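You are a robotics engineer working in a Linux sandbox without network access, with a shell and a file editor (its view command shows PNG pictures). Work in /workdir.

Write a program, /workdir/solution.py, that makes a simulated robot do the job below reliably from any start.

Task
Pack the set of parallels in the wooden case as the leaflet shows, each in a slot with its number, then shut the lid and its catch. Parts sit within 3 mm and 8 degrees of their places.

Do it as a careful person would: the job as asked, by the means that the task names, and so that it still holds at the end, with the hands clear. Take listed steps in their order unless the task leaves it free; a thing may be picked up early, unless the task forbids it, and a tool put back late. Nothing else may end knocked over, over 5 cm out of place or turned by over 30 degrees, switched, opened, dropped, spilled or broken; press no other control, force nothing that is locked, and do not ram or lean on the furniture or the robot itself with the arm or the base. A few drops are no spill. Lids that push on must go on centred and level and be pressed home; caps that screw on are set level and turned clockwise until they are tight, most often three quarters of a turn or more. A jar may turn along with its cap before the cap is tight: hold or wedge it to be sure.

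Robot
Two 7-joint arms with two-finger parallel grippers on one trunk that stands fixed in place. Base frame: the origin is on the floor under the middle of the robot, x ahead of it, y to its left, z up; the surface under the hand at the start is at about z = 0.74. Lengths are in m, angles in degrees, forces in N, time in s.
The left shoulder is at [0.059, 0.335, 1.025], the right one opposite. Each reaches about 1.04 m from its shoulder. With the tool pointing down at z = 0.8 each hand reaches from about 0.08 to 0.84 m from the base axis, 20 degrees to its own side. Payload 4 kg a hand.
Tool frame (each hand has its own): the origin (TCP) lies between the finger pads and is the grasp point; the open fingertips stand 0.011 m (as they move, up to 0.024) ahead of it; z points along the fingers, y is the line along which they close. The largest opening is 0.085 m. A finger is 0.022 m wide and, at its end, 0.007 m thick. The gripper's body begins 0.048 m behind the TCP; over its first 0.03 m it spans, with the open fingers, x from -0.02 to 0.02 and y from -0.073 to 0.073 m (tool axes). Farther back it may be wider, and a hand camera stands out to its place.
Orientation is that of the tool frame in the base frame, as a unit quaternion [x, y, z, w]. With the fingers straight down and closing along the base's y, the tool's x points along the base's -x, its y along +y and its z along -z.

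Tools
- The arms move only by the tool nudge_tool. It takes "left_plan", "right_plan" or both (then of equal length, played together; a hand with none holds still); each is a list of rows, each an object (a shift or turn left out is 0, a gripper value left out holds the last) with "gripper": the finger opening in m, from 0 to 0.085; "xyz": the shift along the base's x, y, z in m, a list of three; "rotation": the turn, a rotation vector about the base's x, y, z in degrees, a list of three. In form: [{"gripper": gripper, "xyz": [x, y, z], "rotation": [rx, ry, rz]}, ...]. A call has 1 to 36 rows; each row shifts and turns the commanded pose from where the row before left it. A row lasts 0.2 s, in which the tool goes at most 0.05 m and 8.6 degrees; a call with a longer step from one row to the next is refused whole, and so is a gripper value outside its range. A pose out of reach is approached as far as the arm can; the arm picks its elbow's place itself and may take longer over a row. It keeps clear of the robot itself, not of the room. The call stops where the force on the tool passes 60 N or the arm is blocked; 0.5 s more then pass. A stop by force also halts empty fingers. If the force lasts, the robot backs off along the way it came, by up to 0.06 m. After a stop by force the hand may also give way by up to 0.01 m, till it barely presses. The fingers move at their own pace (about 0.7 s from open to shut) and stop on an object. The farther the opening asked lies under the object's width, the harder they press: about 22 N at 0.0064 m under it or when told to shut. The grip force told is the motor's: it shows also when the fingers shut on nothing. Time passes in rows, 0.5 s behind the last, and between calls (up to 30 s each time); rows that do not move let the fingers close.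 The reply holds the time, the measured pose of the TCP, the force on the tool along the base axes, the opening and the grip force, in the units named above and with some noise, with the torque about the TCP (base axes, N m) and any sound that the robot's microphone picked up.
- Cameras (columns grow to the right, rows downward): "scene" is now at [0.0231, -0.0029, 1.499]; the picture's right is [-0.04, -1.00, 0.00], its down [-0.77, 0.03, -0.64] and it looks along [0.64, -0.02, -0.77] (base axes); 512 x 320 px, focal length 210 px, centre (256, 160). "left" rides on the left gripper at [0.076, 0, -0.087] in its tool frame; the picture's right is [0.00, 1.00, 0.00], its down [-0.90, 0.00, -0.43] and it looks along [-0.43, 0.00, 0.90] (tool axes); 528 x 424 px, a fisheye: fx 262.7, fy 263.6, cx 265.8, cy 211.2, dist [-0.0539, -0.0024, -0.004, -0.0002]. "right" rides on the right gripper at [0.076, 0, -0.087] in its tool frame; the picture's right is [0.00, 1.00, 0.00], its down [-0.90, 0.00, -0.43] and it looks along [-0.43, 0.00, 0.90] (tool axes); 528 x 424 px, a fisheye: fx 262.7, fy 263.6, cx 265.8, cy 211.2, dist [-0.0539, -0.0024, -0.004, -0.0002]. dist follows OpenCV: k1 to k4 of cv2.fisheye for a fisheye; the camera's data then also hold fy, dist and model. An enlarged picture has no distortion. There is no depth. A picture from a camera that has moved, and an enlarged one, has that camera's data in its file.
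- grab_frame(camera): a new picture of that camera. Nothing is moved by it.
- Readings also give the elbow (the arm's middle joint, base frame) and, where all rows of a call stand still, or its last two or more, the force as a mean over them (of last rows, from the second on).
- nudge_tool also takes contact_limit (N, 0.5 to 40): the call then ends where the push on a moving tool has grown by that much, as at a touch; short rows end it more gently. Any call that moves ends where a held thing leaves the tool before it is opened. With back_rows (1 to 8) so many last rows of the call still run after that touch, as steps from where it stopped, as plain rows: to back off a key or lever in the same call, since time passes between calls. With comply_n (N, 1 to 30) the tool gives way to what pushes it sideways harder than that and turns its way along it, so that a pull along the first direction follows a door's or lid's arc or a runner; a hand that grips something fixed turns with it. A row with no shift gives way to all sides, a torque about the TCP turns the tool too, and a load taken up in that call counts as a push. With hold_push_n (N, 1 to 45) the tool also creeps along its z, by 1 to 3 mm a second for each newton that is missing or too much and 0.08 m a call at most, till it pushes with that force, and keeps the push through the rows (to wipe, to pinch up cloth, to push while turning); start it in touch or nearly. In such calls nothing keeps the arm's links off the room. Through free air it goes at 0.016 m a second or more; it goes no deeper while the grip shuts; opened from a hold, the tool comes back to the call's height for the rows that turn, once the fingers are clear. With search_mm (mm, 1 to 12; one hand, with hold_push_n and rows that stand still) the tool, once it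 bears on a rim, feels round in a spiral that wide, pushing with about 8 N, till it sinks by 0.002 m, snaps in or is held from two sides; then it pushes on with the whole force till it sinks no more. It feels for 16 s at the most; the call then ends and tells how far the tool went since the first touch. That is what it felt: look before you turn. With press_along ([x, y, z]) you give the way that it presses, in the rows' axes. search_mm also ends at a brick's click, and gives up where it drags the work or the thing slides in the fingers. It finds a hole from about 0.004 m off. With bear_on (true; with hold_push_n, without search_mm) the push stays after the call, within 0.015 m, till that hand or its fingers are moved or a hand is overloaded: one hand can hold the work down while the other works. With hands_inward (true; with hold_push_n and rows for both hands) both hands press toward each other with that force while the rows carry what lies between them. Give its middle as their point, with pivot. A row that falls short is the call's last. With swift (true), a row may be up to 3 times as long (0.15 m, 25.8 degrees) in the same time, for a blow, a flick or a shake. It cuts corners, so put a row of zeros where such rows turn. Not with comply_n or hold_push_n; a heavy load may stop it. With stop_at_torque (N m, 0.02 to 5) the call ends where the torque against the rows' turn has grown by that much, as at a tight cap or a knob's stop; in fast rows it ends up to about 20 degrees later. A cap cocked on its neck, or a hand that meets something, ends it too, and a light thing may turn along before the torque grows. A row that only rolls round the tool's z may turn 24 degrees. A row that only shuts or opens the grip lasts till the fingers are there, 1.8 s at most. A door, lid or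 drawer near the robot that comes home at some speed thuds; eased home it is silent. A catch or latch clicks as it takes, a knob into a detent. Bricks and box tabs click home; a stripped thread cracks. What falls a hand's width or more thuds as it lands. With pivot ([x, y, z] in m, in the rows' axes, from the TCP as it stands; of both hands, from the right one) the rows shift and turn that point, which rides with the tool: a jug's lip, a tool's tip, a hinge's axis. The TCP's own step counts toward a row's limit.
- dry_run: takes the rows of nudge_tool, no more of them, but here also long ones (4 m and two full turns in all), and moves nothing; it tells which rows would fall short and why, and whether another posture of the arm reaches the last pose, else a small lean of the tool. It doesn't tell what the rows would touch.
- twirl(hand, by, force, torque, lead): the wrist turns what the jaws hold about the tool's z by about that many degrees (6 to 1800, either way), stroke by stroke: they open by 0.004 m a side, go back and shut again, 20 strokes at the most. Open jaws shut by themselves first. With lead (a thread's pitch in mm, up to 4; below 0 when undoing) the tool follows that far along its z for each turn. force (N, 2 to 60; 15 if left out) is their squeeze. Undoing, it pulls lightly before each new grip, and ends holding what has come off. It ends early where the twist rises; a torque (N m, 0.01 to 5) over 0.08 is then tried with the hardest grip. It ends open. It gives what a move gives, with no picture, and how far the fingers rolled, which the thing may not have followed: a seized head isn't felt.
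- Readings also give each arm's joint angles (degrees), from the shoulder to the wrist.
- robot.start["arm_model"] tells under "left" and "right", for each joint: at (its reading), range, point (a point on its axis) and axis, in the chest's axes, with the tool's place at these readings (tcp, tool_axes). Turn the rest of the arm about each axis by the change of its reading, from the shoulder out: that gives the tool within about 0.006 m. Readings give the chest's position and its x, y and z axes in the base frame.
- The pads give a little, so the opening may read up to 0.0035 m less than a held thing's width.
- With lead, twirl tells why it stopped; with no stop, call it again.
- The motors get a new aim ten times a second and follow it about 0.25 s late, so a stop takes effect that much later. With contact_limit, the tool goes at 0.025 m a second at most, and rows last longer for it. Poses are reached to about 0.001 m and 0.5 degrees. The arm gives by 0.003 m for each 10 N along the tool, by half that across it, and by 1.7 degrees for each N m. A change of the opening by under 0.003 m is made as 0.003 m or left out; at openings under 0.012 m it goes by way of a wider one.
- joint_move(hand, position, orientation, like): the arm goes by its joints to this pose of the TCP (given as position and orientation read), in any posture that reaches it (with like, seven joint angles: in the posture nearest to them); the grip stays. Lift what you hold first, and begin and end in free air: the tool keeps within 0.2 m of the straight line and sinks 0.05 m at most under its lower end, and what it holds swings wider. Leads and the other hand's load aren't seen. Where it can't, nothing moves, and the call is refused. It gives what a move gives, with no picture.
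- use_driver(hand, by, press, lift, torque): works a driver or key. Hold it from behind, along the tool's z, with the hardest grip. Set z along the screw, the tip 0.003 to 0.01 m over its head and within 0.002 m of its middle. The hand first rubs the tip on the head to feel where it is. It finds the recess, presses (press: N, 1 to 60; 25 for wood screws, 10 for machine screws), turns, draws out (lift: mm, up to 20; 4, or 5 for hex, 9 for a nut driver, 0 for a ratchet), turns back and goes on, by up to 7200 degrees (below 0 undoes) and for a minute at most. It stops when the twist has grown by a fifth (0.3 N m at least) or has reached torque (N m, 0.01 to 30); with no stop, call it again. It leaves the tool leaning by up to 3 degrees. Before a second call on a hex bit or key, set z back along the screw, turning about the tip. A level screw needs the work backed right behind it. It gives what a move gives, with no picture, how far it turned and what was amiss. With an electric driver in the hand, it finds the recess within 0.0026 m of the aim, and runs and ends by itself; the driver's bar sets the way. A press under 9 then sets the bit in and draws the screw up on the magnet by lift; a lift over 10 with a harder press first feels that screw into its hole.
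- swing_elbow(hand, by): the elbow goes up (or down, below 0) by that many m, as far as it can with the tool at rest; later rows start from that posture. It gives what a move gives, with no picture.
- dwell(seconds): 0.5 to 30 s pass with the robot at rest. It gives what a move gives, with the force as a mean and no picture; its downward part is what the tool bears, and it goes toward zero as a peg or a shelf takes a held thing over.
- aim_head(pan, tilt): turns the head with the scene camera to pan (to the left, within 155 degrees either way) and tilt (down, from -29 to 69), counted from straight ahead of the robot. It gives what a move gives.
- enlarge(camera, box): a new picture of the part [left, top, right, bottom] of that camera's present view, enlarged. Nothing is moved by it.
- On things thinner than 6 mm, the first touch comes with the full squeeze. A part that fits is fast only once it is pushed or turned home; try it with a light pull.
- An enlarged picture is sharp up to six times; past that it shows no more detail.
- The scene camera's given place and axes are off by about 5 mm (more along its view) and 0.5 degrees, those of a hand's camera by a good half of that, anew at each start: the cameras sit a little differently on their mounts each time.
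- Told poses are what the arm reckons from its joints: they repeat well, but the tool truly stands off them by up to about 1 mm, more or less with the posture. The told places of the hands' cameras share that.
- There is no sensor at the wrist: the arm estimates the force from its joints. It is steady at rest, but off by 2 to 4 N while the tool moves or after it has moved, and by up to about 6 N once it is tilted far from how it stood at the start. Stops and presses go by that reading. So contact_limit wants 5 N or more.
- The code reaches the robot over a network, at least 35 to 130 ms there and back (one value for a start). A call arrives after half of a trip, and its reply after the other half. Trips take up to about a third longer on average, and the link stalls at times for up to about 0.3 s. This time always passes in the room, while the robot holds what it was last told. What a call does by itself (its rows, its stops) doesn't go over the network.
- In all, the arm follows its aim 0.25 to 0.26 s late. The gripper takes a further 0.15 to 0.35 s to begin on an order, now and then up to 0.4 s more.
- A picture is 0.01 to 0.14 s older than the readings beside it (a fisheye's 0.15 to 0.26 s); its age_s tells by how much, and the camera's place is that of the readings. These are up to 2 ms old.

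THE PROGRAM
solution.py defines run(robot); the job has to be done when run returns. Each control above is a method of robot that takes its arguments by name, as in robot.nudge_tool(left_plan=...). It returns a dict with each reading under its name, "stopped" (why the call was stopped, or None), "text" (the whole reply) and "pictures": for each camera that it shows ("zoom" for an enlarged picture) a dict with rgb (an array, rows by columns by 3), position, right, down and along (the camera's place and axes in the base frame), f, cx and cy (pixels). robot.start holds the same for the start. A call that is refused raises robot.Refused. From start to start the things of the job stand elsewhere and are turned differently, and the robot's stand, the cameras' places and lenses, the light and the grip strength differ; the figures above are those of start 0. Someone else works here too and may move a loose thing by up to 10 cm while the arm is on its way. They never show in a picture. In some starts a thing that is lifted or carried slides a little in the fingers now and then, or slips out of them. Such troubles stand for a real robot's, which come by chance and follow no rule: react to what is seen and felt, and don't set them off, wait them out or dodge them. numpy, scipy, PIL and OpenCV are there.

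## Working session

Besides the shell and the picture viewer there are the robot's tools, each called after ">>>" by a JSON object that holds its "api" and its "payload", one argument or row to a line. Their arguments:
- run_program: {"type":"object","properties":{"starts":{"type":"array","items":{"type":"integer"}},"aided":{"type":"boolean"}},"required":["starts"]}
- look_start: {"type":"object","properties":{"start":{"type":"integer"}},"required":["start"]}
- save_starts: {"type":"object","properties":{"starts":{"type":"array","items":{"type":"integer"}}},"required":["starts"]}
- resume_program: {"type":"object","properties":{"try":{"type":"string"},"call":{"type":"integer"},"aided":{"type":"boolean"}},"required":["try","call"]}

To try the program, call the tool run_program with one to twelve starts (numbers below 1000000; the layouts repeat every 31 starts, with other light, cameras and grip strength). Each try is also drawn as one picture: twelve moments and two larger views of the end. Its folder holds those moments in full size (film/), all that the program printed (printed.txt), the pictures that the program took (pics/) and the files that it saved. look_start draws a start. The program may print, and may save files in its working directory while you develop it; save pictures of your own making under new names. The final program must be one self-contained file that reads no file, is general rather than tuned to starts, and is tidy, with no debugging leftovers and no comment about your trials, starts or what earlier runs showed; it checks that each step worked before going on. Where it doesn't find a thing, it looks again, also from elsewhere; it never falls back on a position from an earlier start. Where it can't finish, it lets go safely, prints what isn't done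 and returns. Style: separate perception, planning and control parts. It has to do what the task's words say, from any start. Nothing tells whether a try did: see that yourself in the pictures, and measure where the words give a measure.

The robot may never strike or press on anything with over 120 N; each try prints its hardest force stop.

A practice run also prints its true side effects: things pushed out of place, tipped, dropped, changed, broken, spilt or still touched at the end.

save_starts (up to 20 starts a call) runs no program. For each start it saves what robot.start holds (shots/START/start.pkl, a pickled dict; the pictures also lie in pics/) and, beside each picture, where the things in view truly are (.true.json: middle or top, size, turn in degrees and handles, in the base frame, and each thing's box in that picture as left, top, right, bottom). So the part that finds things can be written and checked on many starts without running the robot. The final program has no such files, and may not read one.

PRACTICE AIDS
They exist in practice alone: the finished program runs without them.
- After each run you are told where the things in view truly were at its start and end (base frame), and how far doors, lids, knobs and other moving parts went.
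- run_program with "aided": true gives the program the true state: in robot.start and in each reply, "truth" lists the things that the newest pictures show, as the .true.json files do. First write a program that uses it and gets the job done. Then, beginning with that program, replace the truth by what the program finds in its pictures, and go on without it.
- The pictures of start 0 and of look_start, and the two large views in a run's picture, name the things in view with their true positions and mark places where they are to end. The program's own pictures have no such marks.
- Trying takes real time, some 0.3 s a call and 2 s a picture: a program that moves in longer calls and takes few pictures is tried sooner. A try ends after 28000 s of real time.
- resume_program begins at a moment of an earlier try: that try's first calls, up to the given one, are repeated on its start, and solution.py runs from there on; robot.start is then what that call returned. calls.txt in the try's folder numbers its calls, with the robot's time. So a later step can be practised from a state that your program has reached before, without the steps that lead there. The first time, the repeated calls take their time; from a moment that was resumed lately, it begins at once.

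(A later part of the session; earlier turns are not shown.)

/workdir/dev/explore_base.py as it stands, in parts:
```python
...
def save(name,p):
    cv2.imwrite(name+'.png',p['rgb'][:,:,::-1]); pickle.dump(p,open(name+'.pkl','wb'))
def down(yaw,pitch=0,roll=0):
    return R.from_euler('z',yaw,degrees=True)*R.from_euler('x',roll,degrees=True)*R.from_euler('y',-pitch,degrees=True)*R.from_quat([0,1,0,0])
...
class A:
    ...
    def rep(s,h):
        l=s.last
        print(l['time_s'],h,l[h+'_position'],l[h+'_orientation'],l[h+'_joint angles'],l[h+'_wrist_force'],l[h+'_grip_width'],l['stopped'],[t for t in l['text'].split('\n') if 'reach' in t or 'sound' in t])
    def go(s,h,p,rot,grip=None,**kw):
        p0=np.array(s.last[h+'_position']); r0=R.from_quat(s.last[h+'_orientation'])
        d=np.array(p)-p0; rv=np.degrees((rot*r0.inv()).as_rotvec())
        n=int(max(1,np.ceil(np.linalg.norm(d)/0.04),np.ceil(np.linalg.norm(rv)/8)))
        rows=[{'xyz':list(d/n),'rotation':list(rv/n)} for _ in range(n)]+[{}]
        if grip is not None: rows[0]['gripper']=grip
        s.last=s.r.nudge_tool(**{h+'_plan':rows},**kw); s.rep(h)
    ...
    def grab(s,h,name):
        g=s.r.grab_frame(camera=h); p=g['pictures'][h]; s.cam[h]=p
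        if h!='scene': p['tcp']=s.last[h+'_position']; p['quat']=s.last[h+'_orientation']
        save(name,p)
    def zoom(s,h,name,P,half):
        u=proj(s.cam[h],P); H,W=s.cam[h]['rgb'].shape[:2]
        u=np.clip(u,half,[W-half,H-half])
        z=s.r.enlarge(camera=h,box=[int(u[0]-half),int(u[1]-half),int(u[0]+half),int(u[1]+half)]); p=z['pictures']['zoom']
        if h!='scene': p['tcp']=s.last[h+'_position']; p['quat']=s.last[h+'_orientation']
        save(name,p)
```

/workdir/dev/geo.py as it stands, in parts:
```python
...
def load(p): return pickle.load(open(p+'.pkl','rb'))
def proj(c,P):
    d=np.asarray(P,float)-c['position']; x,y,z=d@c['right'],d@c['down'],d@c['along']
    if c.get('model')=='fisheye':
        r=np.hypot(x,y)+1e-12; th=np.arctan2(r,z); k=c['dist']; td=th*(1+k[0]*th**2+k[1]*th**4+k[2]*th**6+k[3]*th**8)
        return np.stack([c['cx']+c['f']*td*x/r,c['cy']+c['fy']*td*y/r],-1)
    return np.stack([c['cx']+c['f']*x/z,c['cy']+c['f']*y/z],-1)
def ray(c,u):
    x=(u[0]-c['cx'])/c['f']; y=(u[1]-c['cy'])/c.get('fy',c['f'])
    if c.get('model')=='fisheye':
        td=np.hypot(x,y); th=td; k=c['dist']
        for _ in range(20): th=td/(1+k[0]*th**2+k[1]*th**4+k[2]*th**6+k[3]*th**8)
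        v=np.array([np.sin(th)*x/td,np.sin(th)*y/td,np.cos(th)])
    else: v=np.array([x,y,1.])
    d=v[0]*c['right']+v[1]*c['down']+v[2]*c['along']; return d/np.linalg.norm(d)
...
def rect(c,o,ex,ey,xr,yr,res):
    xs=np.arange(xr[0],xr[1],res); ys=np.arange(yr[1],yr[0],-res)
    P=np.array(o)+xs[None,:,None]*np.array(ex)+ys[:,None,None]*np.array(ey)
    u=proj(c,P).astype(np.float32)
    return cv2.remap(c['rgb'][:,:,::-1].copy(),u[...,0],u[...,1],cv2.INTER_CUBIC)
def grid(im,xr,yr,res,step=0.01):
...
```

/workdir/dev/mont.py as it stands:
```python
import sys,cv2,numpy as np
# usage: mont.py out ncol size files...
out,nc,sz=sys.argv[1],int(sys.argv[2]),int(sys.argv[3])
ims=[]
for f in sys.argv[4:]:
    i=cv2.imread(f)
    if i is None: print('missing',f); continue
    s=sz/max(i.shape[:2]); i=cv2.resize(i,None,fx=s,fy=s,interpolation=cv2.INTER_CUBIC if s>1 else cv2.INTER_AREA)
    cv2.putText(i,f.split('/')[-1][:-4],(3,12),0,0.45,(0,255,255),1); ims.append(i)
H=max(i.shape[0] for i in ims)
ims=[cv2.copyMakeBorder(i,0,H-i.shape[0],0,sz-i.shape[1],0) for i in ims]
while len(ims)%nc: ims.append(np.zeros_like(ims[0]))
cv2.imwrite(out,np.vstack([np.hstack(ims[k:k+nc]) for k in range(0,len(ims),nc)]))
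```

View /workdir/pics/a.png

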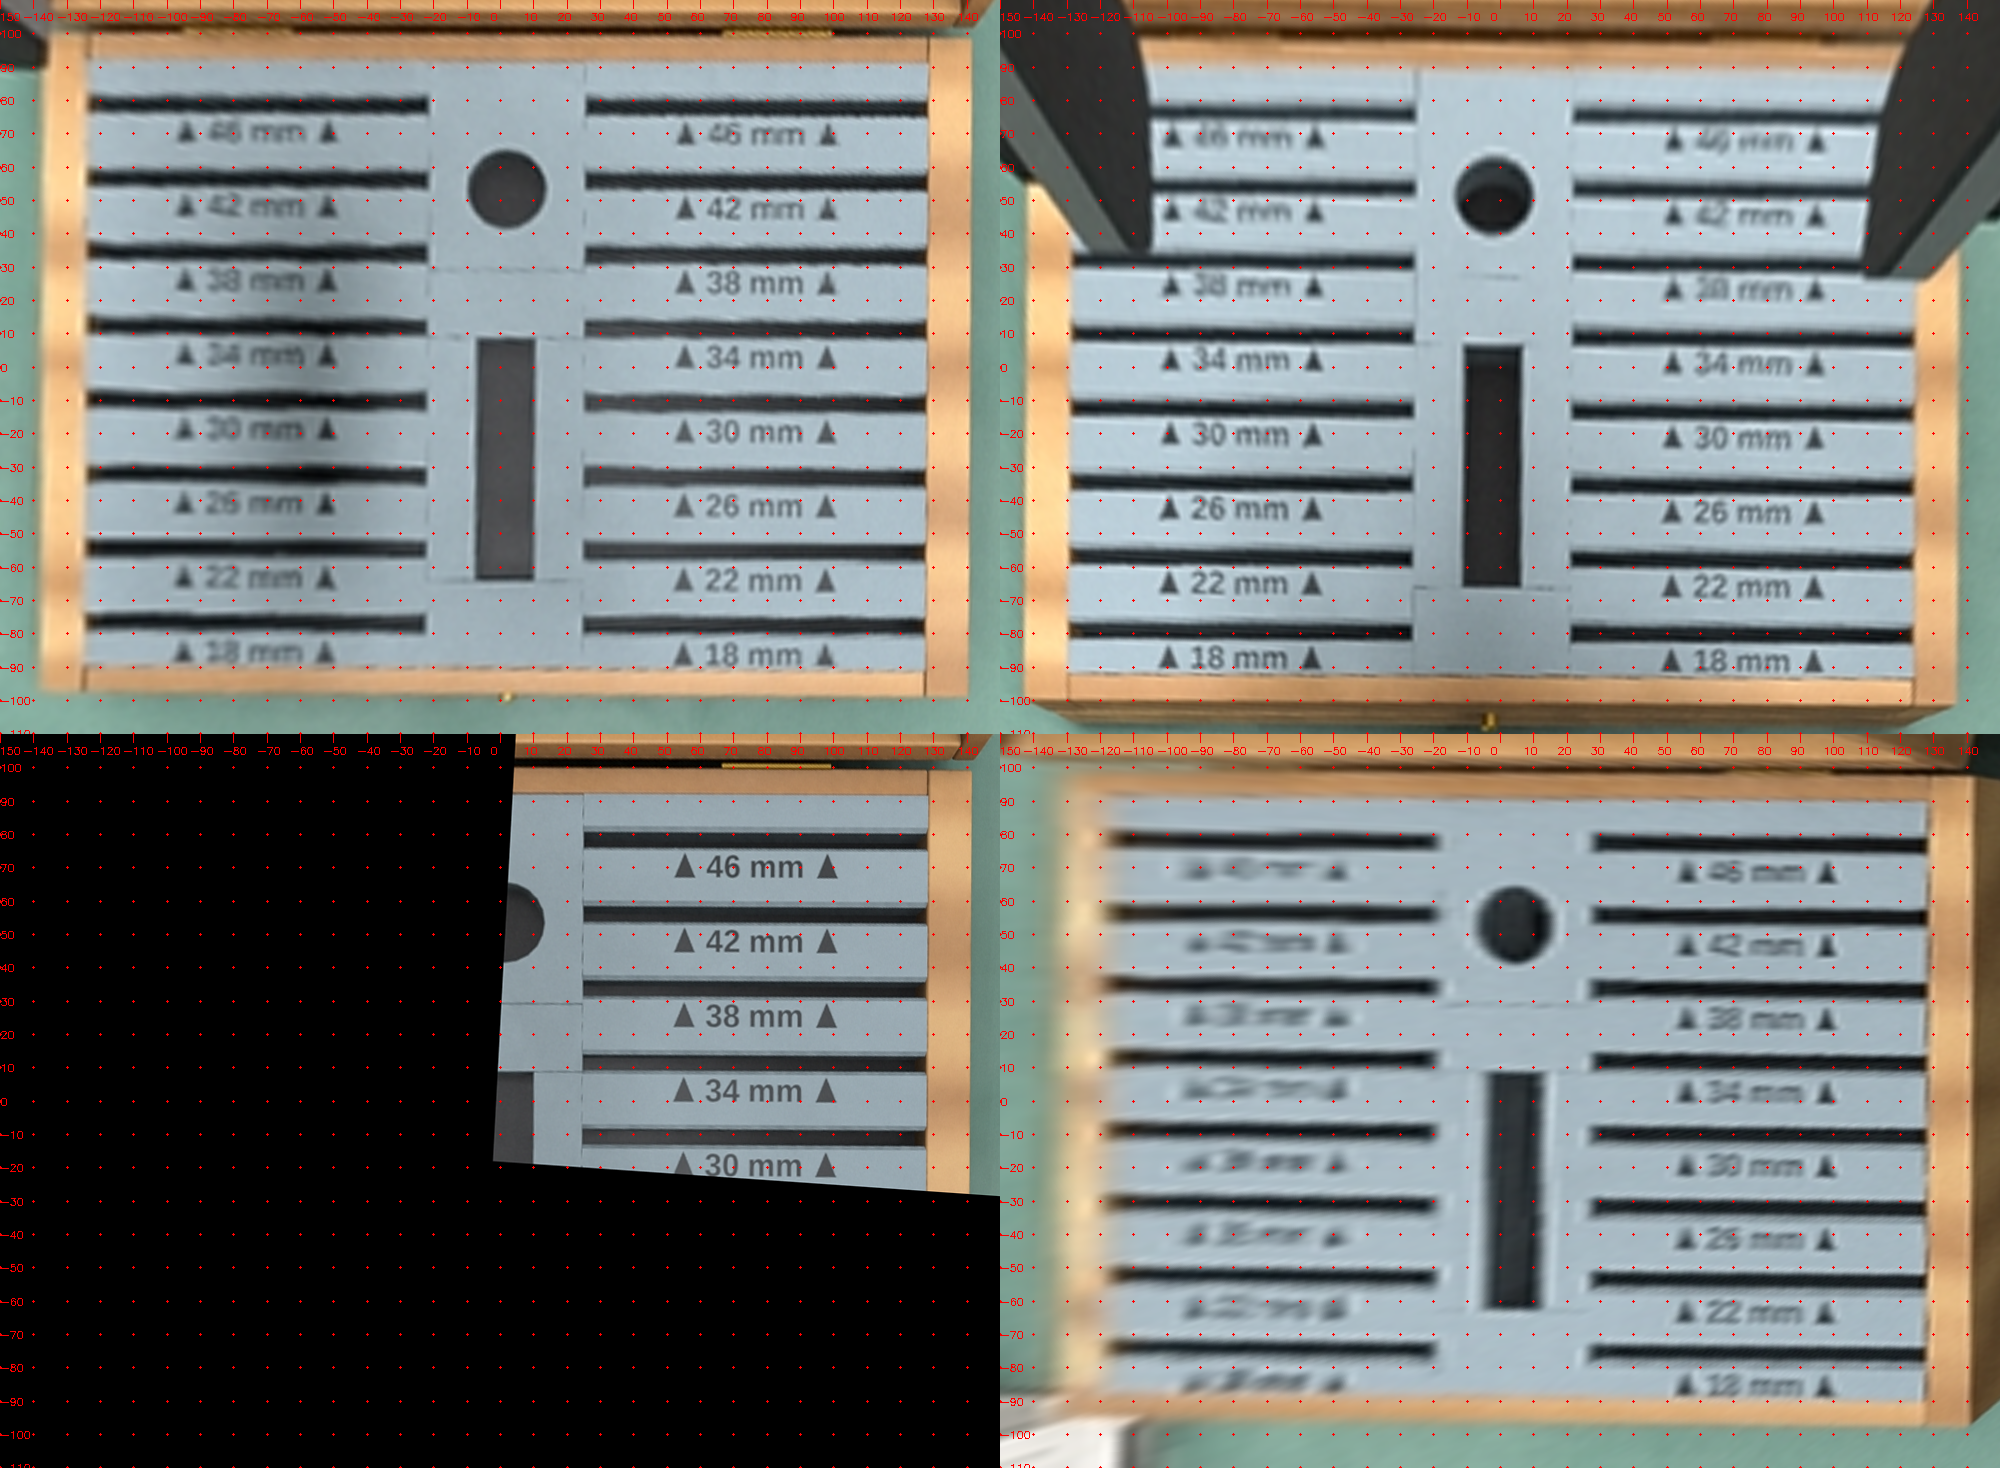

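```bash
cd /workdir; cat > dev/metro.py <<'E'
import sys; sys.path.insert(0,'/workdir/dev')
from geo import *
from scipy.optimize import least_squares
D='runs/004_start0/'
names=['above_all','above_z1','above_z2','front_all','side_all','side_hinge']
pics={n:load(D+n) for n in names}
def frame(q):
    a=q[3]; return np.array(q[:3]),np.array([np.cos(a),np.sin(a),0]),np.array([-np.sin(a),np.cos(a),0])
def fix(c,h):
    M=np.array([c['right'],c['down'],c['along']]).T; M2=M@R.from_rotvec(h[3:]).as_matrix()
    d=dict(c); d['position']=c['position']+M@h[:3]; d['right'],d['down'],d['along']=M2.T; return d
def tris(g):
    return np.array([[s*g[0]+t*g[1],g[2]+g[3]*(k-3.5)] for s in(-1,1) for t in(-1,1) for k in range(8)])
q=np.array([0.636,0.026,0.768,np.radians(-177)]); h=np.zeros(6); g=np.array([0.075,0.021,-0.009,0.022])
for it in range(3):
    obs=[]
    o,ex,ey=frame(q)
    for n,c in pics.items():
        c2=fix(c,h)
        for i,t in enumerate(tris(g)):
            P=o+t[0]*ex+t[1]*ey; u=proj(c2,P)
            if u.min()<15 or u.max()>513: continue
            if n in('side_all',) and t[0]<0: continue
            if n=='front_all' and t[1]>0.02 and abs(t[0])>0.09: continue
            w=0.008; res=0.0002
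            im=rect(c2,P,ex,ey,(-w,w),(-w,w),res).mean(2)
            bg=np.percentile(im,80); m=(im<bg*0.72).astype(np.uint8)
            nn,lab,st,ce=cv2.connectedComponentsWithStats(m)
            best=None
            for j in range(1,nn):
                x,y,ww,hh,ar=st[j]
                if x>0 and y>0 and x+ww<80 and y+hh<80 and 300<ar<800 and 20<ww<42 and 20<hh<42:
                    d=np.hypot(*(ce[j]-40))
                    if best is None or d<best[0]: best=(d,j)
            if best is None or best[0]>(22 if it==0 else 6): continue
            mm=cv2.dilate((lab==best[1]).astype(np.uint8),np.ones((7,7)))*np.clip(bg-im,0,None)
            yy,xx=np.mgrid[:im.shape[0],:im.shape[1]]; cx=(mm*xx).sum()/mm.sum(); cy=(mm*yy).sum()/mm.sum()
            obs.append((n,i,proj(c2,P+(-w+cx*res)*ex+(w-cy*res)*ey)))
    def resid(x):
        o,ex,ey=frame(x[:4]); T=tris(x[10:14]); cs={n:fix(c,x[4:10]) for n,c in pics.items()}
        r=[(proj(cs[n],o+T[i,0]*ex+T[i,1]*ey)-u) for n,i,u in obs]
        return np.r_[np.ravel(r),x[4:7]/0.003*0.3,x[7:10]/0.005*0.3,(x[12]+0.009)*1e4,(x[2]-0.768)*1e3]
    s=least_squares(resid,np.r_[q,h,g],loss='soft_l1',f_scale=0.5,x_scale=0.001); q,h,g=s.x[:4],s.x[4:10],s.x[10:]
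    print(len(obs),np.sqrt(np.mean(s.fun**2)),q[:3],np.degrees(q[3]),h[:3]*1000,np.degrees(h[3:]),g*1000)
    for n in names:
        rr=np.array([s.fun[2*k:2*k+2] for k,ob in enumerate(obs) if ob[0]==n])
        if len(rr): print('  ',n,len(rr),rr.mean(0),rr.std(0))
np.save('/tmp/cal004.npy',np.r_[q,h,g])
o,ex,ey=frame(q)
xr=(0.015,0.145); yr=(-0.02,0.11); res=0.00014
a=grid(rect(fix(pics['above_z1'],h),o,ex,ey,xr,yr,res),xr,yr,res,0.005)
xr=(-0.065,0.065); yr=(-0.105,0.025)
b=grid(rect(fix(pics['above_z2'],h),o,ex,ey,xr,yr,res),xr,yr,res,0.005)
cv2.imwrite('pics/a.png',np.hstack([a[:920],b[:920]]))
def prof(n,p0,p1,w):
    c=fix(pics.get(n) or load(D+n),h); p0=np.array(p0)/1000;p1=np.array(p1)/1000; L=np.linalg.norm(p1-p0); d=(p1-p0)/L
    e1=d[0]*ex+d[1]*ey; e2=-d[1]*ex+d[0]*ey
    im=rect(c,o+p0[0]*ex+p0[1]*ey,e1,e2,(0,L),(-w/1000,w/1000),0.00005).astype(float).mean(0)
    gr=np.abs(np.gradient(cv2.GaussianBlur(im,(1,0),0.01,sigmaY=3),axis=0)).sum(1)
    pk=[i for i in range(1,len(gr)-1) if gr[i]>gr[i-1] and gr[i]>=gr[i+1] and gr[i]>2.5]
    print(n,p0*1000,p1*1000,[(round(float((p0@d*1000)+i*0.05),2),round(float(gr[i]))) for i in pk])
prof('above_z1',(35,20),(35,110),3)
prof('above_z1',(15,33),(145,33),0.7)
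prof('above_z1',(15,11),(145,11),0.7)
prof('above_z2',(-35,-33),(35,-33),0.7)
prof('above_z2',(0,-100),(0,20),3)
prof('above_z2',(35,-100),(35,20),3)
prof('above_z3',(0,30),(0,105),1)
prof('above_z3',(-20,52.5),(20,52.5),1)
prof('above_all',(-145,-33),(145,-33),1)
prof('above_all',(35,-110),(35,110),3)
E
python3 dev/metro.py
```

```text
93 0.2916156651211597 [0.6382 0.0259 0.7683] -177.34780569606679 [-0.2414  0.8376  4.4537] [-0.1756  0.0677  0.0651] [74.1622 20.9883 -9.     22.0152]
   above_all 32 [-0.0325  0.5183] [0.138  0.2021]
   above_z1 8 [ 0.0707 -0.0863] [0.0619 0.0238]
   above_z2 7 [-0.0809 -0.295 ] [0.2352 0.1201]
   front_all 26 [ 0.0113 -0.0235] [0.098  0.1375]
   side_all 16 [0.1857 0.3755] [0.0771 0.0363]
   side_hinge 4 [-0.1281 -0.3626] [0.0247 0.1347]
93 0.29285742851081575 [0.6382 0.0259 0.7683] -177.36010794839808 [-0.291   0.9001  4.4899] [-0.1569  0.0799  0.0785] [74.1743 20.9897 -9.     22.0168]
   above_all 31 [-0.041  0.529] [0.1414 0.2077]
   above_z1 8 [ 0.048  -0.0882] [0.0601 0.0358]
   above_z2 8 [-0.0358 -0.2449] [0.3089 0.0962]
   front_all 26 [ 0.0122 -0.0179] [0.0905 0.1376]
   side_all 16 [0.1855 0.3723] [0.0778 0.0308]
   side_hinge 4 [-0.1327 -0.3449] [0.0302 0.1032]
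90 0.2820015113094342 [0.6382 0.026  0.7682] -177.35893255043254 [-0.3405  0.958   4.5273] [-0.139   0.0904  0.0869] [74.1883 20.9982 -9.     22.0158]
   above_all 28 [-0.0468  0.5094] [0.1464 0.2134]
   above_z1 8 [ 0.0496 -0.0917] [0.0606 0.0431]
   above_z2 8 [-0.0311 -0.2073] [0.3161 0.08  ]
   front_all 26 [ 0.0141 -0.0129] [0.0885 0.1483]
   side_all 16 [0.1858 0.3663] [0.0792 0.0236]
   side_hinge 4 [-0.1368 -0.3232] [0.0363 0.0582]
above_z1 [35. 20.] [ 35. 110.] [(29.6, 9), (30.55, 14), (33.55, 4), (35.2, 21), (36.75, 7), (51.6, 8), (52.45, 17), (57.05, 21), (58.75, 6), (74.3, 18), (78.95, 21), (80.7, 7), (90.05, 8), (90.6, 4), (97.8, 21), (100.6, 15), (105.0, 12), (106.05, 4)]
above_z1 [15. 33.] [145.  33.] [(23.25, 25), (124.4, 15), (125.0, 12), (137.45, 14)]
above_z1 [15. 11.] [145.  11.] [(22.65, 3), (23.25, 24), (24.05, 3), (124.6, 20), (137.5, 17)]
above_z2 [-35. -33.] [ 35. -33.] [(-23.15, 28), (-8.8, 24), (-8.0, 3), (8.9, 22), (23.2, 28)]
above_z2 [   0. -100.] [ 0. 20.] [(-97.2, 37), (-90.4, 12), (-89.75, 18), (-63.9, 28), (-62.8, 4), (-62.05, 4), (-61.7, 4), (6.15, 3), (7.2, 4), (8.25, 26)]
above_z2 [  35. -100.] [35. 20.] [(-94.0, 41), (-90.5, 13), (-89.9, 16), (-80.5, 10), (-79.0, 26), (-77.5, 3), (-76.65, 3), (-74.3, 17), (-73.35, 7), (-58.5, 10), (-57.05, 26), (-55.3, 3), (-52.35, 17), (-51.3, 8), (-36.4, 9), (-35.2, 24), (-34.65, 3), (-30.45, 20), (-29.25, 8), (-14.4, 10), (-13.25, 17), (-9.1, 3), (-8.55, 26), (-7.2, 9), (7.65, 11), (8.65, 17), (12.25, 3), (13.35, 27), (14.8, 7)]
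above_z3 [ 0. 30.] [  0. 105.] [(40.25, 30), (63.85, 22), (89.8, 21), (90.45, 14), (91.05, 3), (97.7, 25), (100.55, 22), (104.7, 10)]
above_z3 [-20.   52.5] [20.  52.5] [(-11.45, 26), (-10.1, 5), (12.1, 26)]
above_all [-145.  -33.] [145. -33.] [(-136.2, 5), (-123.15, 11), (-22.55, 12), (-7.95, 12), (9.5, 10), (23.8, 12), (124.7, 19), (137.5, 9), (138.35, 3)]
above_all [  35. -110.] [ 35. 110.] [(-97.0, 4), (-90.3, 4), (-88.9, 3), (-78.65, 9), (-76.7, 4), (-73.95, 10), (-58.35, 5), (-57.25, 10), (-55.55, 3), (-51.85, 8), (-36.05, 6), (-35.05, 7), (-29.5, 8), (-13.45, 8), (-8.35, 8), (7.85, 8), (11.5, 3), (13.5, 8), (29.95, 10), (35.0, 10), (52.1, 11), (56.75, 10), (73.85, 12), (78.4, 10), (89.55, 3), (97.4, 11), (100.0, 8), (104.3, 8)]
```

```bash
cd /workdir; cat > /tmp/a.py <<'E'
import sys; sys.path.insert(0,'/workdir/dev')
from geo import *
D='runs/004_start0/'
x=np.load('/tmp/cal004.npy'); q,h=x[:4],x[4:10]
a=q[3]; o=q[:3]; M=np.array([[np.cos(a),np.sin(a),0],[-np.sin(a),np.cos(a),0],[0,0,1]])
def fix(c,h):
    M=np.array([c['right'],c['down'],c['along']]).T; M2=M@R.from_rotvec(h[3:]).as_matrix()
    d=dict(c); d['position']=c['position']+M@h[:3]; d['right'],d['down'],d['along']=M2.T; return d
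def L(n,u):
    c=fix(load(D+n),h); return M@(c['position']-o)*1000,M@ray(c,u)
def tri(*obs):
    A=np.zeros((3,3));b=np.zeros(3)
    for n,u in obs:
        p,d=L(n,u); P=np.eye(3)-np.outer(d,d); A+=P;b+=P@p
    X=np.linalg.solve(A,b); return X.round(1),[round(np.linalg.norm(np.cross(X-L(n,u)[0],L(n,u)[1])),2) for n,u in obs]
def on(n,u,ax,v):
    p,d=L(n,u); return (p+d*(v-p[ax])/d[ax]).round(1)
print('barrel',tri(('front3_catch',(200,101)),('top_catch',(268,146))),tri(('front3_catch',(391,99)),('top_catch',(297,280))))
print('tip',tri(('front3_catch',(209,350)),('top_catch',(213,296))),tri(('front3_catch',(386,349)),('top_catch',(241,424))))
print('lip',on('top_catch',(146,303),0,11),on('top_catch',(146,290),0,11))
print('window',tri(('front3_catch',(266,262)),('top_catch',(232,281))),tri(('front3_catch',(328,322)),('top_catch',(234,372))))
print('lid top near rim',on('side_all',(88,435),0,137.5),'far',on('side_all',(161,381),0,-137.5),'bottom rim',on('side_all',(166,142),0,137.5),'bottom outer',on('side_all',(107,138),0,137.5))
print(on('side_top',(357,205),0,137.5),on('side_top',(464,125),0,-137.5),on('side_hinge',(219,286),0,137.5),on('side_hinge',(0,262),0,137.5))
print('base',on('side_hinge',(234,183),0,137.5),on('side_hinge',(230,231),0,137.5),on('side_hinge',(228,277),0,137.5))
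print('pin',tri(('front_pin',(286,234)),('front2_pin',(288,225))),on('front2_pin',(288,250),1,-97.5))
print('lid inner',on('above_all',(201,179),0,130),on('above_all',(241,172),0,130), on('above_z1',(29,136),0,130),on('above_z1',(134,113),0,130),on('above_z1',(143,96),0,137.5))
print('hole floor'); 
for z in(-8,-10,-12,-14): print(z,on('above_z3',(275,300),2,z), on('above_z2',(90,295),2,z), on('above_z2',(380,285),2,z))
E
python3 /tmp/a.py
```

```text
barrel (array([ 14.4, 152.4, 192.2]), [np.float64(0.02), np.float64(0.02)]) (array([-15.4, 151.6, 192.6]), [np.float64(0.08), np.float64(0.08)])
tip (array([ 13. , 152.2, 230.1]), [np.float64(0.57), np.float64(0.57)]) (array([-12.9, 152.2, 230.2]), [np.float64(0.32), np.float64(0.32)])
lip [ 11.  163.4 228. ] [ 11.  164.3 225. ]
window (array([  4.6, 154.2, 216.8]), [np.float64(0.52), np.float64(0.52)]) (array([ -4.9, 152.8, 226.5]), [np.float64(0.09), np.float64(0.09)])
lid top near rim [137.5 134.2 192.4] far [-137.5  133.6  192.5] bottom rim [137.5  98.7   0.2] bottom outer [137.5 147.1  -5.6]
[137.5 134.3 192.9] [-137.5  134.3  193.4] [137.5  99.7   0.7] [137.5 142.7  -6.6]
base [137.5  97.7 -24.3] [137.5  98.1 -12.4] [137.5  98.1  -1.4]
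pin (array([  -0.2, -101.8,  -13.3]), [np.float64(0.04), np.float64(0.04)]) [  0.1 -97.5 -13.1]
lid inner [130.  140.5   1.7] [130.   99.7   7.2] [130.  142.2   0.9] [130.  100.3   8.5] [137.5 100.    0.8]
hole floor
-8 [ 2.5 63.5 -8. ] [ 0.1  7.7 -8. ] [ -1.1 -63.6  -8. ]
-10 [  2.3  64.2 -10. ] [ -0.1   8.  -10. ] [ -1.2 -63.9 -10. ]
-12 [  2.2  64.9 -12. ] [ -0.2   8.3 -12. ] [ -1.4 -64.2 -12. ]
-14 [  2.1  65.7 -14. ] [ -0.4   8.6 -14. ] [ -1.6 -64.5 -14. ]
```

```bash
cd /workdir
python3 - <<'E'
import sys; sys.path.insert(0,'/workdir/dev')
from geo import *
s=pickle.load(open('/workdir/shots/5/start.pkl','rb'))
print(onz(s['pictures']['right'],(143,204),0.755),onz(s['pictures']['left'],(272,125),0.775))
E
cat dev/explore_base.py > solution.py; cat >> solution.py <<'E'
def run(robot):
    a=A(robot)
    def still(): a.last=robot.dwell(seconds=0.5)
    S=np.array([0.615,-0.295,0.75]); B=np.array([0.485,0.305,0.76])
    import sys
    from numpy import array
    c=robot.start['pictures']
    def onz(c,u,z):
        x=(u[0]-c['cx'])/c['f']; y=(u[1]-c['cy'])/c['fy']; td=np.hypot(x,y); th=td; k=c['dist']
        for _ in range(20): th=td/(1+k[0]*th**2+k[1]*th**4+k[2]*th**6+k[3]*th**8)
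        d=np.sin(th)*x/td*c['right']+np.sin(th)*y/td*c['down']+np.cos(th)*c['along']
        return c['position']+d*(z-c['position'][2])/d[2]
    S=onz(c['right'],(143,204),0.755); B=onz(c['left'],(272,125),0.775); B[2]=0.76
    a.go('right',[S[0],S[1],1.0],down(0))
    a.go('right',[S[0]+0.07,S[1],0.84],down(0)); still(); a.grab('right','stone1'); a.zoom('right','stone1z',S,70)
    a.go('right',[S[0]-0.07,S[1]-0.04,0.84],down(0,20)); still(); a.grab('right','stone2'); a.zoom('right','stone2z',S,60)
    a.go('right',[0.5,-0.3,1.05],down(0))
    a.go('left',[B[0]+0.07,B[1],0.86],down(0)); still(); a.grab('left','bot1'); a.zoom('left','bot1z',B,44); a.zoom('left','rack1z',[0.56,0.345,0.755],90)
    a.go('left',[B[0]-0.03,B[1],0.84],down(0,25)); still(); a.grab('left','bot2'); a.zoom('left','bot2z',B,44); a.zoom('left','rack2z',[0.56,0.345,0.755],90)
    a.go('left',[0.6,0.345,0.9],down(0,0)); 
    a.go('left',[0.6,0.345,0.86],down(90,0)); still(); a.grab('left','rack3'); a.zoom('left','rack3z',[0.568,0.315,0.755],60)
    a.go('left',[0.6,0.29,0.85],down(90,15)); still(); a.grab('left','rack4'); a.zoom('left','rack4z',[0.568,0.315,0.755],60)
    print('small moves')
    for d in ([0.0005,0,0],[0.0005,0,0],[-0.0005,0,0],[-0.0003,0,0],[0,0.0003,0],[0,0.001,0],[0,-0.001,0],[0,0,-0.001],[0,0,0.0005],[0,0,0]):
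        a.last=robot.nudge_tool(left_plan=[{'xyz':d}]); print(d,a.last['time_s'],a.last['left_position'],a.last['left_orientation'],a.last['left_wrist_force'],end=' -> ')
        still(); print(a.last['left_position'],a.last['left_orientation'],a.last['left_wrist_force'])
    for k in range(3):
        for d in (0.1,-0.1):
            a.last=robot.nudge_tool(left_plan=[{'xyz':[0,0,d/4]}]*4); print(d,a.last['left_position'],a.last['left_orientation'],end=' -> ')
            still(); print(a.last['left_position'],a.last['left_orientation'],end=' -> ')
            still(); print(a.last['left_position'],a.last['left_orientation'],a.last['left_wrist_force'])
    # touch the table with shut fingers
    a.go('left',[0.5,0.2,0.9],down(90,0),grip=0.0)
    a.go('left',[0.5,0.2,0.785],down(90,0)); still(); a.grab('left','shut'); a.zoom('left','shutz',[0.5,0.2,0.77],60)
    a.last=robot.nudge_tool(left_plan=[{'xyz':[0,0,-0.002]}]*18,contact_limit=5); print(a.last['text']); still(); a.rep('left')
    a.go('left',[0.5,0.2,0.9],down(90,0),grip=0.012); still(); a.grab('left','g12'); a.zoom('left','g12z',[0.5,0.2,0.885],60)
    a.go('left',[0.55,0.3,1.0],down(90,0),grip=0.004)
    a.go('right',[0.42,-0.3,1.05],down(0,0))
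    a.go('left',[0.40,0.2,1.0],down(90,0))
    a.go('right',[0.40,-0.1,1.10],down(-60,0))
    a.go('right',[0.40,-0.05,1.10],down(-90,-50)); still(); a.grab('right','grip'); a.zoom('right','gripz',[0.4,0.2,1.1],100)
    z=robot.grab_frame(camera='scene'); a.cam['scene']=z['pictures']['scene']; a.zoom('scene','gripscene',[0.4,0.2,1.1],50)
E
```

```text
[ 0.6061 -0.2951  0.755 ] [0.4959 0.3001 0.775 ]
```

>>> {"api": "run_program", "payload": {
  "starts": [5],
  "aided": true
}}

```text
start 5: the program ran to its end; ended at 92 s after 88 calls; force stops 0; side effects: none; picture: runs/005_start5/film.png
truly, at the start (base frame, m): wooden case middle [0.692, 0.086, 0.754], turned 178.0 degrees; steel parallel middle [0.536, 0.345, 0.76], turned -90.0 degrees; steel parallel middle [0.568, 0.345, 0.756], turned -90.0 degrees; steel parallel middle [0.6, 0.345, 0.766], turned -90.0 degrees; steel parallel middle [0.632, 0.345, 0.758], turned -90.0 degrees; steel parallel middle [0.664, 0.345, 0.764], turned -90.0 degrees; steel parallel middle [0.696, 0.345, 0.77], turned -90.0 degrees; steel parallel middle [0.728, 0.345, 0.762], turned -90.0 degrees; steel parallel middle [0.76, 0.345, 0.768], turned -90.0 degrees; steel parallel middle [0.536, -0.195, 0.758], turned -90.0 degrees; steel parallel middle [0.568, -0.195, 0.762], turned -90.0 degrees; steel parallel middle [0.6, -0.195, 0.756], turned -90.0 degrees; steel parallel middle [0.632, -0.195, 0.768], turned -90.0 degrees; steel parallel middle [0.664, -0.195, 0.76], turned -90.0 degrees; steel parallel middle [0.696, -0.195, 0.766], turned -90.0 degrees; steel parallel middle [0.728, -0.195, 0.77], turned -90.0 degrees
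truly, at the end (base frame, m): wooden case middle [0.692, 0.086, 0.754], turned 178.0 degrees; steel parallel middle [0.536, 0.345, 0.76], turned -90.0 degrees; steel parallel middle [0.568, 0.345, 0.756], turned -90.0 degrees; steel parallel middle [0.6, 0.345, 0.766], turned -90.0 degrees; steel parallel middle [0.632, 0.345, 0.758], turned -90.0 degrees; steel parallel middle [0.664, 0.345, 0.764], turned -90.0 degrees; steel parallel middle [0.696, 0.345, 0.77], turned -90.0 degrees; steel parallel middle [0.728, 0.345, 0.762], turned -90.0 degrees; steel parallel middle [0.76, 0.345, 0.768], turned -90.0 degrees; steel parallel middle [0.536, -0.195, 0.758], turned -90.0 degrees; steel parallel middle [0.568, -0.195, 0.762], turned -90.0 degrees; steel parallel middle [0.6, -0.195, 0.756], turned -90.0 degrees; steel parallel middle [0.632, -0.195, 0.768], turned -90.0 degrees; steel parallel middle [0.664, -0.195, 0.76], turned -90.0 degrees; steel parallel middle [0.696, -0.195, 0.766], turned -90.0 degrees; steel parallel middle [0.728, -0.195, 0.77], turned -90.0 degrees
7, -0.092, -0.093] -> [0.5996, 0.2903, 0.9502] [0.702, -0.7, -0.092, -0.093] [-0.2, -0.9, -0.9]
-0.1 [0.6003, 0.2902, 0.8504] [0.703, -0.699, -0.092, -0.094] -> [0.6, 0.2903, 0.8501] [0.702, -0.7, -0.092, -0.094] -> [0.6, 0.2903, 0.8501] [0.702, -0.7, -0.092, -0.094] [1.4, -1.5, -0.5]
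70.5 left [0.4999, 0.1999, 0.9003] [-0.707, 0.707, 0.001, -0.003] [-9.0, 35.1, -39.3, 95.5, 24.9, 58.7, 51.5] [1.1, -0.1, -1.5] 0.0 None []
71.9 left [0.4999, 0.2005, 0.7848] [-0.707, 0.707, -0.001, 0.0] [-3.8, 44.9, -31.3, 102.5, 33.3, 42.0, 44.5] [0.1, -0.4, 0.8] 0.0 None []
time_s: 76.5
left_position: [0.4997, 0.1999, 0.7637]
left_orientation: [-0.707, 0.707, -0.001, 0.0]
left_wrist_force: [0.5, -0.9, 1.1]
left_torque: [-0.01, -0.04, 0.33]
left_grip_width: 0.0
left_finger_force: 23.7
left_joint angles: [-2.7, 46.9, -29.5, 103.1, 34.8, 39.2, 43.3]
left_elbow: [0.365, 0.3501, 1.3141]
right_position: [0.4999, -0.2999, 1.0506]
right_orientation: [0.0, 1.0, 0.0, -0.001]
right_wrist_force: [0.7, -0.2, -0.2]
right_torque: [0.11, 0.05, -0.02]
right_grip_width: 0.0852
right_finger_force: 0.1
right_joint angles: [-30.6, 27.3, -54.6, 81.9, 22.1, 82.1, 155.9]
right_elbow: [0.218, -0.4329, 1.4012]
left joints allow a turn about the tool's z of: [160.0, -300.0]
chest position: [-0.0001, -0.0, 1.025]
chest axes: [[1.0, 0.0, 0.0], [0.0, 1.0, 0.0], [0.0, 0.0, 1.0]]
stopped in row 13 (left hand): the force on the tool changed by as much as was asked; the commanded pose now lies on the row's line, as far along as the tool got
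77.6 left [0.4999, 0.1999, 0.7637] [-0.707, 0.707, -0.001, 0.001] [-2.7, 46.9, -29.5, 103.1, 34.9, 39.2, 43.2] [0.8, -0.9, 0.4] 0.0 None []
79.2 left [0.4997, 0.2001, 0.9004] [-0.707, 0.707, -0.001, 0.001] [-8.3, 34.5, -38.3, 96.0, 24.6, 57.9, 51.7] [0.2, -0.4, -0.9] 0.012 None []
82.2 left [0.5504, 0.3004, 0.9999] [-0.707, 0.707, -0.001, 0.001] [-20.2, 32.2, -39.9, 79.0, 20.6, 75.9, 69.7] [1.7, -1.7, 0.9] 0.004 None []
83.6 right [0.4195, -0.3001, 1.0496] [0.0, 1.0, 0.0, 0.0] [-42.4, 15.5, -59.7, 96.0, 13.8, 76.4, 160.4] [1.6, -1.0, 0.0] 0.0852 None []
85.4 left [0.3992, 0.2002, 1.0] [-0.707, 0.707, 0.0, 0.0] [-17.0, 15.8, -47.5, 102.6, 12.6, 67.1, 55.6] [-0.1, 0.0, -0.3] 0.004 None []
87.8 right [0.3995, -0.1001, 1.1005] [0.5, 0.866, 0.001, -0.001] [0.7, 18.9, -47.6, 80.0, 13.8, 87.1, 72.7] [1.0, -0.9, -1.9] 0.0852 None []
90.2 right [0.4008, -0.0499, 1.0996] [0.642, 0.642, 0.296, -0.298] [-38.3, 15.9, -56.5, 106.7, -42.0, 57.0, 95.9] [2.5, -0.5, -0.3] 0.0852 None []
```

```bash
cd /workdir/runs/005_start5; sed -n '/small moves/,/^70.5/p' printed.txt; python3 ../../dev/mont.py ../../pics/a.png 4 480 stone1z.png stone2z.png bot1z.png bot2z.png rack1z.png rack2z.png rack3z.png rack4z.png shutz.png g12z.png gripz.png gripscene.png
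```

```text
small moves
[0.0005, 0, 0] 28.3 [0.5997, 0.2905, 0.8508] [0.703, -0.699, -0.092, -0.094] [0.7, -0.6, 0.1] -> [0.5997, 0.2905, 0.8508] [0.703, -0.699, -0.092, -0.094] [0.7, -0.6, 0.1]
[0.0005, 0, 0] 30.2 [0.6006, 0.2898, 0.8509] [0.702, -0.7, -0.092, -0.093] [0.6, -0.7, 0.4] -> [0.6006, 0.2898, 0.8509] [0.702, -0.7, -0.092, -0.093] [0.6, -0.7, 0.3]
[-0.0005, 0, 0] 32.1 [0.6007, 0.2899, 0.851] [0.702, -0.7, -0.092, -0.094] [0.5, -0.7, 0.3] -> [0.6006, 0.2899, 0.8509] [0.702, -0.7, -0.092, -0.093] [0.6, -0.7, 0.3]
[-0.0003, 0, 0] 34.0 [0.6, 0.2904, 0.8508] [0.703, -0.699, -0.092, -0.094] [0.8, -0.7, 0.3] -> [0.5999, 0.2903, 0.8506] [0.702, -0.7, -0.092, -0.093] [0.9, -0.7, 0.3]
[0, 0.0003, 0] 35.9 [0.5999, 0.2903, 0.8507] [0.702, -0.7, -0.092, -0.094] [0.8, -0.7, 0.3] -> [0.5999, 0.2903, 0.8507] [0.702, -0.7, -0.092, -0.094] [0.8, -0.8, 0.3]
[0, 0.001, 0] 37.9 [0.5997, 0.2916, 0.8506] [0.702, -0.7, -0.092, -0.093] [0.8, -0.6, 0.6] -> [0.5997, 0.2916, 0.8507] [0.702, -0.7, -0.092, -0.094] [0.8, -0.6, 0.6]
[0, -0.001, 0] 39.8 [0.5999, 0.2902, 0.8509] [0.702, -0.7, -0.092, -0.094] [1.2, -0.6, 0.4] -> [0.5999, 0.2903, 0.8508] [0.702, -0.7, -0.092, -0.093] [1.2, -0.6, 0.5]
[0, 0, -0.001] 41.7 [0.5999, 0.2902, 0.8495] [0.702, -0.7, -0.092, -0.094] [1.1, -0.9, 0.8] -> [0.5999, 0.2902, 0.8496] [0.702, -0.7, -0.092, -0.094] [1.1, -0.8, 0.8]
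[0, 0, 0.0005] 43.6 [0.5999, 0.2902, 0.8496] [0.702, -0.7, -0.092, -0.094] [1.1, -0.9, 0.8] -> [0.5999, 0.2902, 0.8496] [0.702, -0.7, -0.092, -0.094] [1.0, -0.8, 0.8]
[0, 0, 0] 45.5 [0.5999, 0.2902, 0.8496] [0.702, -0.7, -0.092, -0.094] [1.1, -0.8, 0.8] -> [0.5999, 0.2902, 0.8496] [0.702, -0.7, -0.092, -0.094] [1.1, -0.8, 0.8]
0.1 [0.5998, 0.2906, 0.9505] [0.702, -0.7, -0.091, -0.093] -> [0.5999, 0.2909, 0.9498] [0.702, -0.7, -0.092, -0.093] -> [0.5999, 0.2909, 0.9499] [0.702, -0.7, -0.092, -0.094] [0.6, -0.8, -0.5]
-0.1 [0.5998, 0.2903, 0.8493] [0.702, -0.7, -0.092, -0.093] -> [0.5998, 0.2906, 0.8497] [0.702, -0.7, -0.092, -0.094] -> [0.5998, 0.2906, 0.8496] [0.702, -0.7, -0.092, -0.093] [0.3, 0.1, 0.6]
0.1 [0.5995, 0.2901, 0.9496] [0.702, -0.7, -0.091, -0.093] -> [0.5996, 0.2901, 0.9496] [0.702, -0.7, -0.092, -0.093] -> [0.5996, 0.2901, 0.9497] [0.702, -0.7, -0.092, -0.093] [0.2, -0.5, -0.3]
-0.1 [0.5999, 0.2903, 0.8502] [0.703, -0.699, -0.092, -0.094] -> [0.5997, 0.2904, 0.8499] [0.702, -0.7, -0.092, -0.094] -> [0.5997, 0.2904, 0.8499] [0.702, -0.7, -0.092, -0.094] [1.0, 0.3, -0.1]
0.1 [0.5996, 0.2907, 0.95] [0.702, -0.7, -0.091, -0.093] -> [0.5996, 0.2902, 0.9501] [0.702, -0.7, -0.092, -0.093] -> [0.5996, 0.2903, 0.9502] [0.702, -0.7, -0.092, -0.093] [-0.2, -0.9, -0.9]
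-0.1 [0.6003, 0.2902, 0.8504] [0.703, -0.699, -0.092, -0.094] -> [0.6, 0.2903, 0.8501] [0.702, -0.7, -0.092, -0.094] -> [0.6, 0.2903, 0.8501] [0.702, -0.7, -0.092, -0.094] [1.4, -1.5, -0.5]
70.5 left [0.4999, 0.1999, 0.9003] [-0.707, 0.707, 0.001, -0.003] [-9.0, 35.1, -39.3, 95.5, 24.9, 58.7, 51.5] [1.1, -0.1, -1.5] 0.0 None []
```

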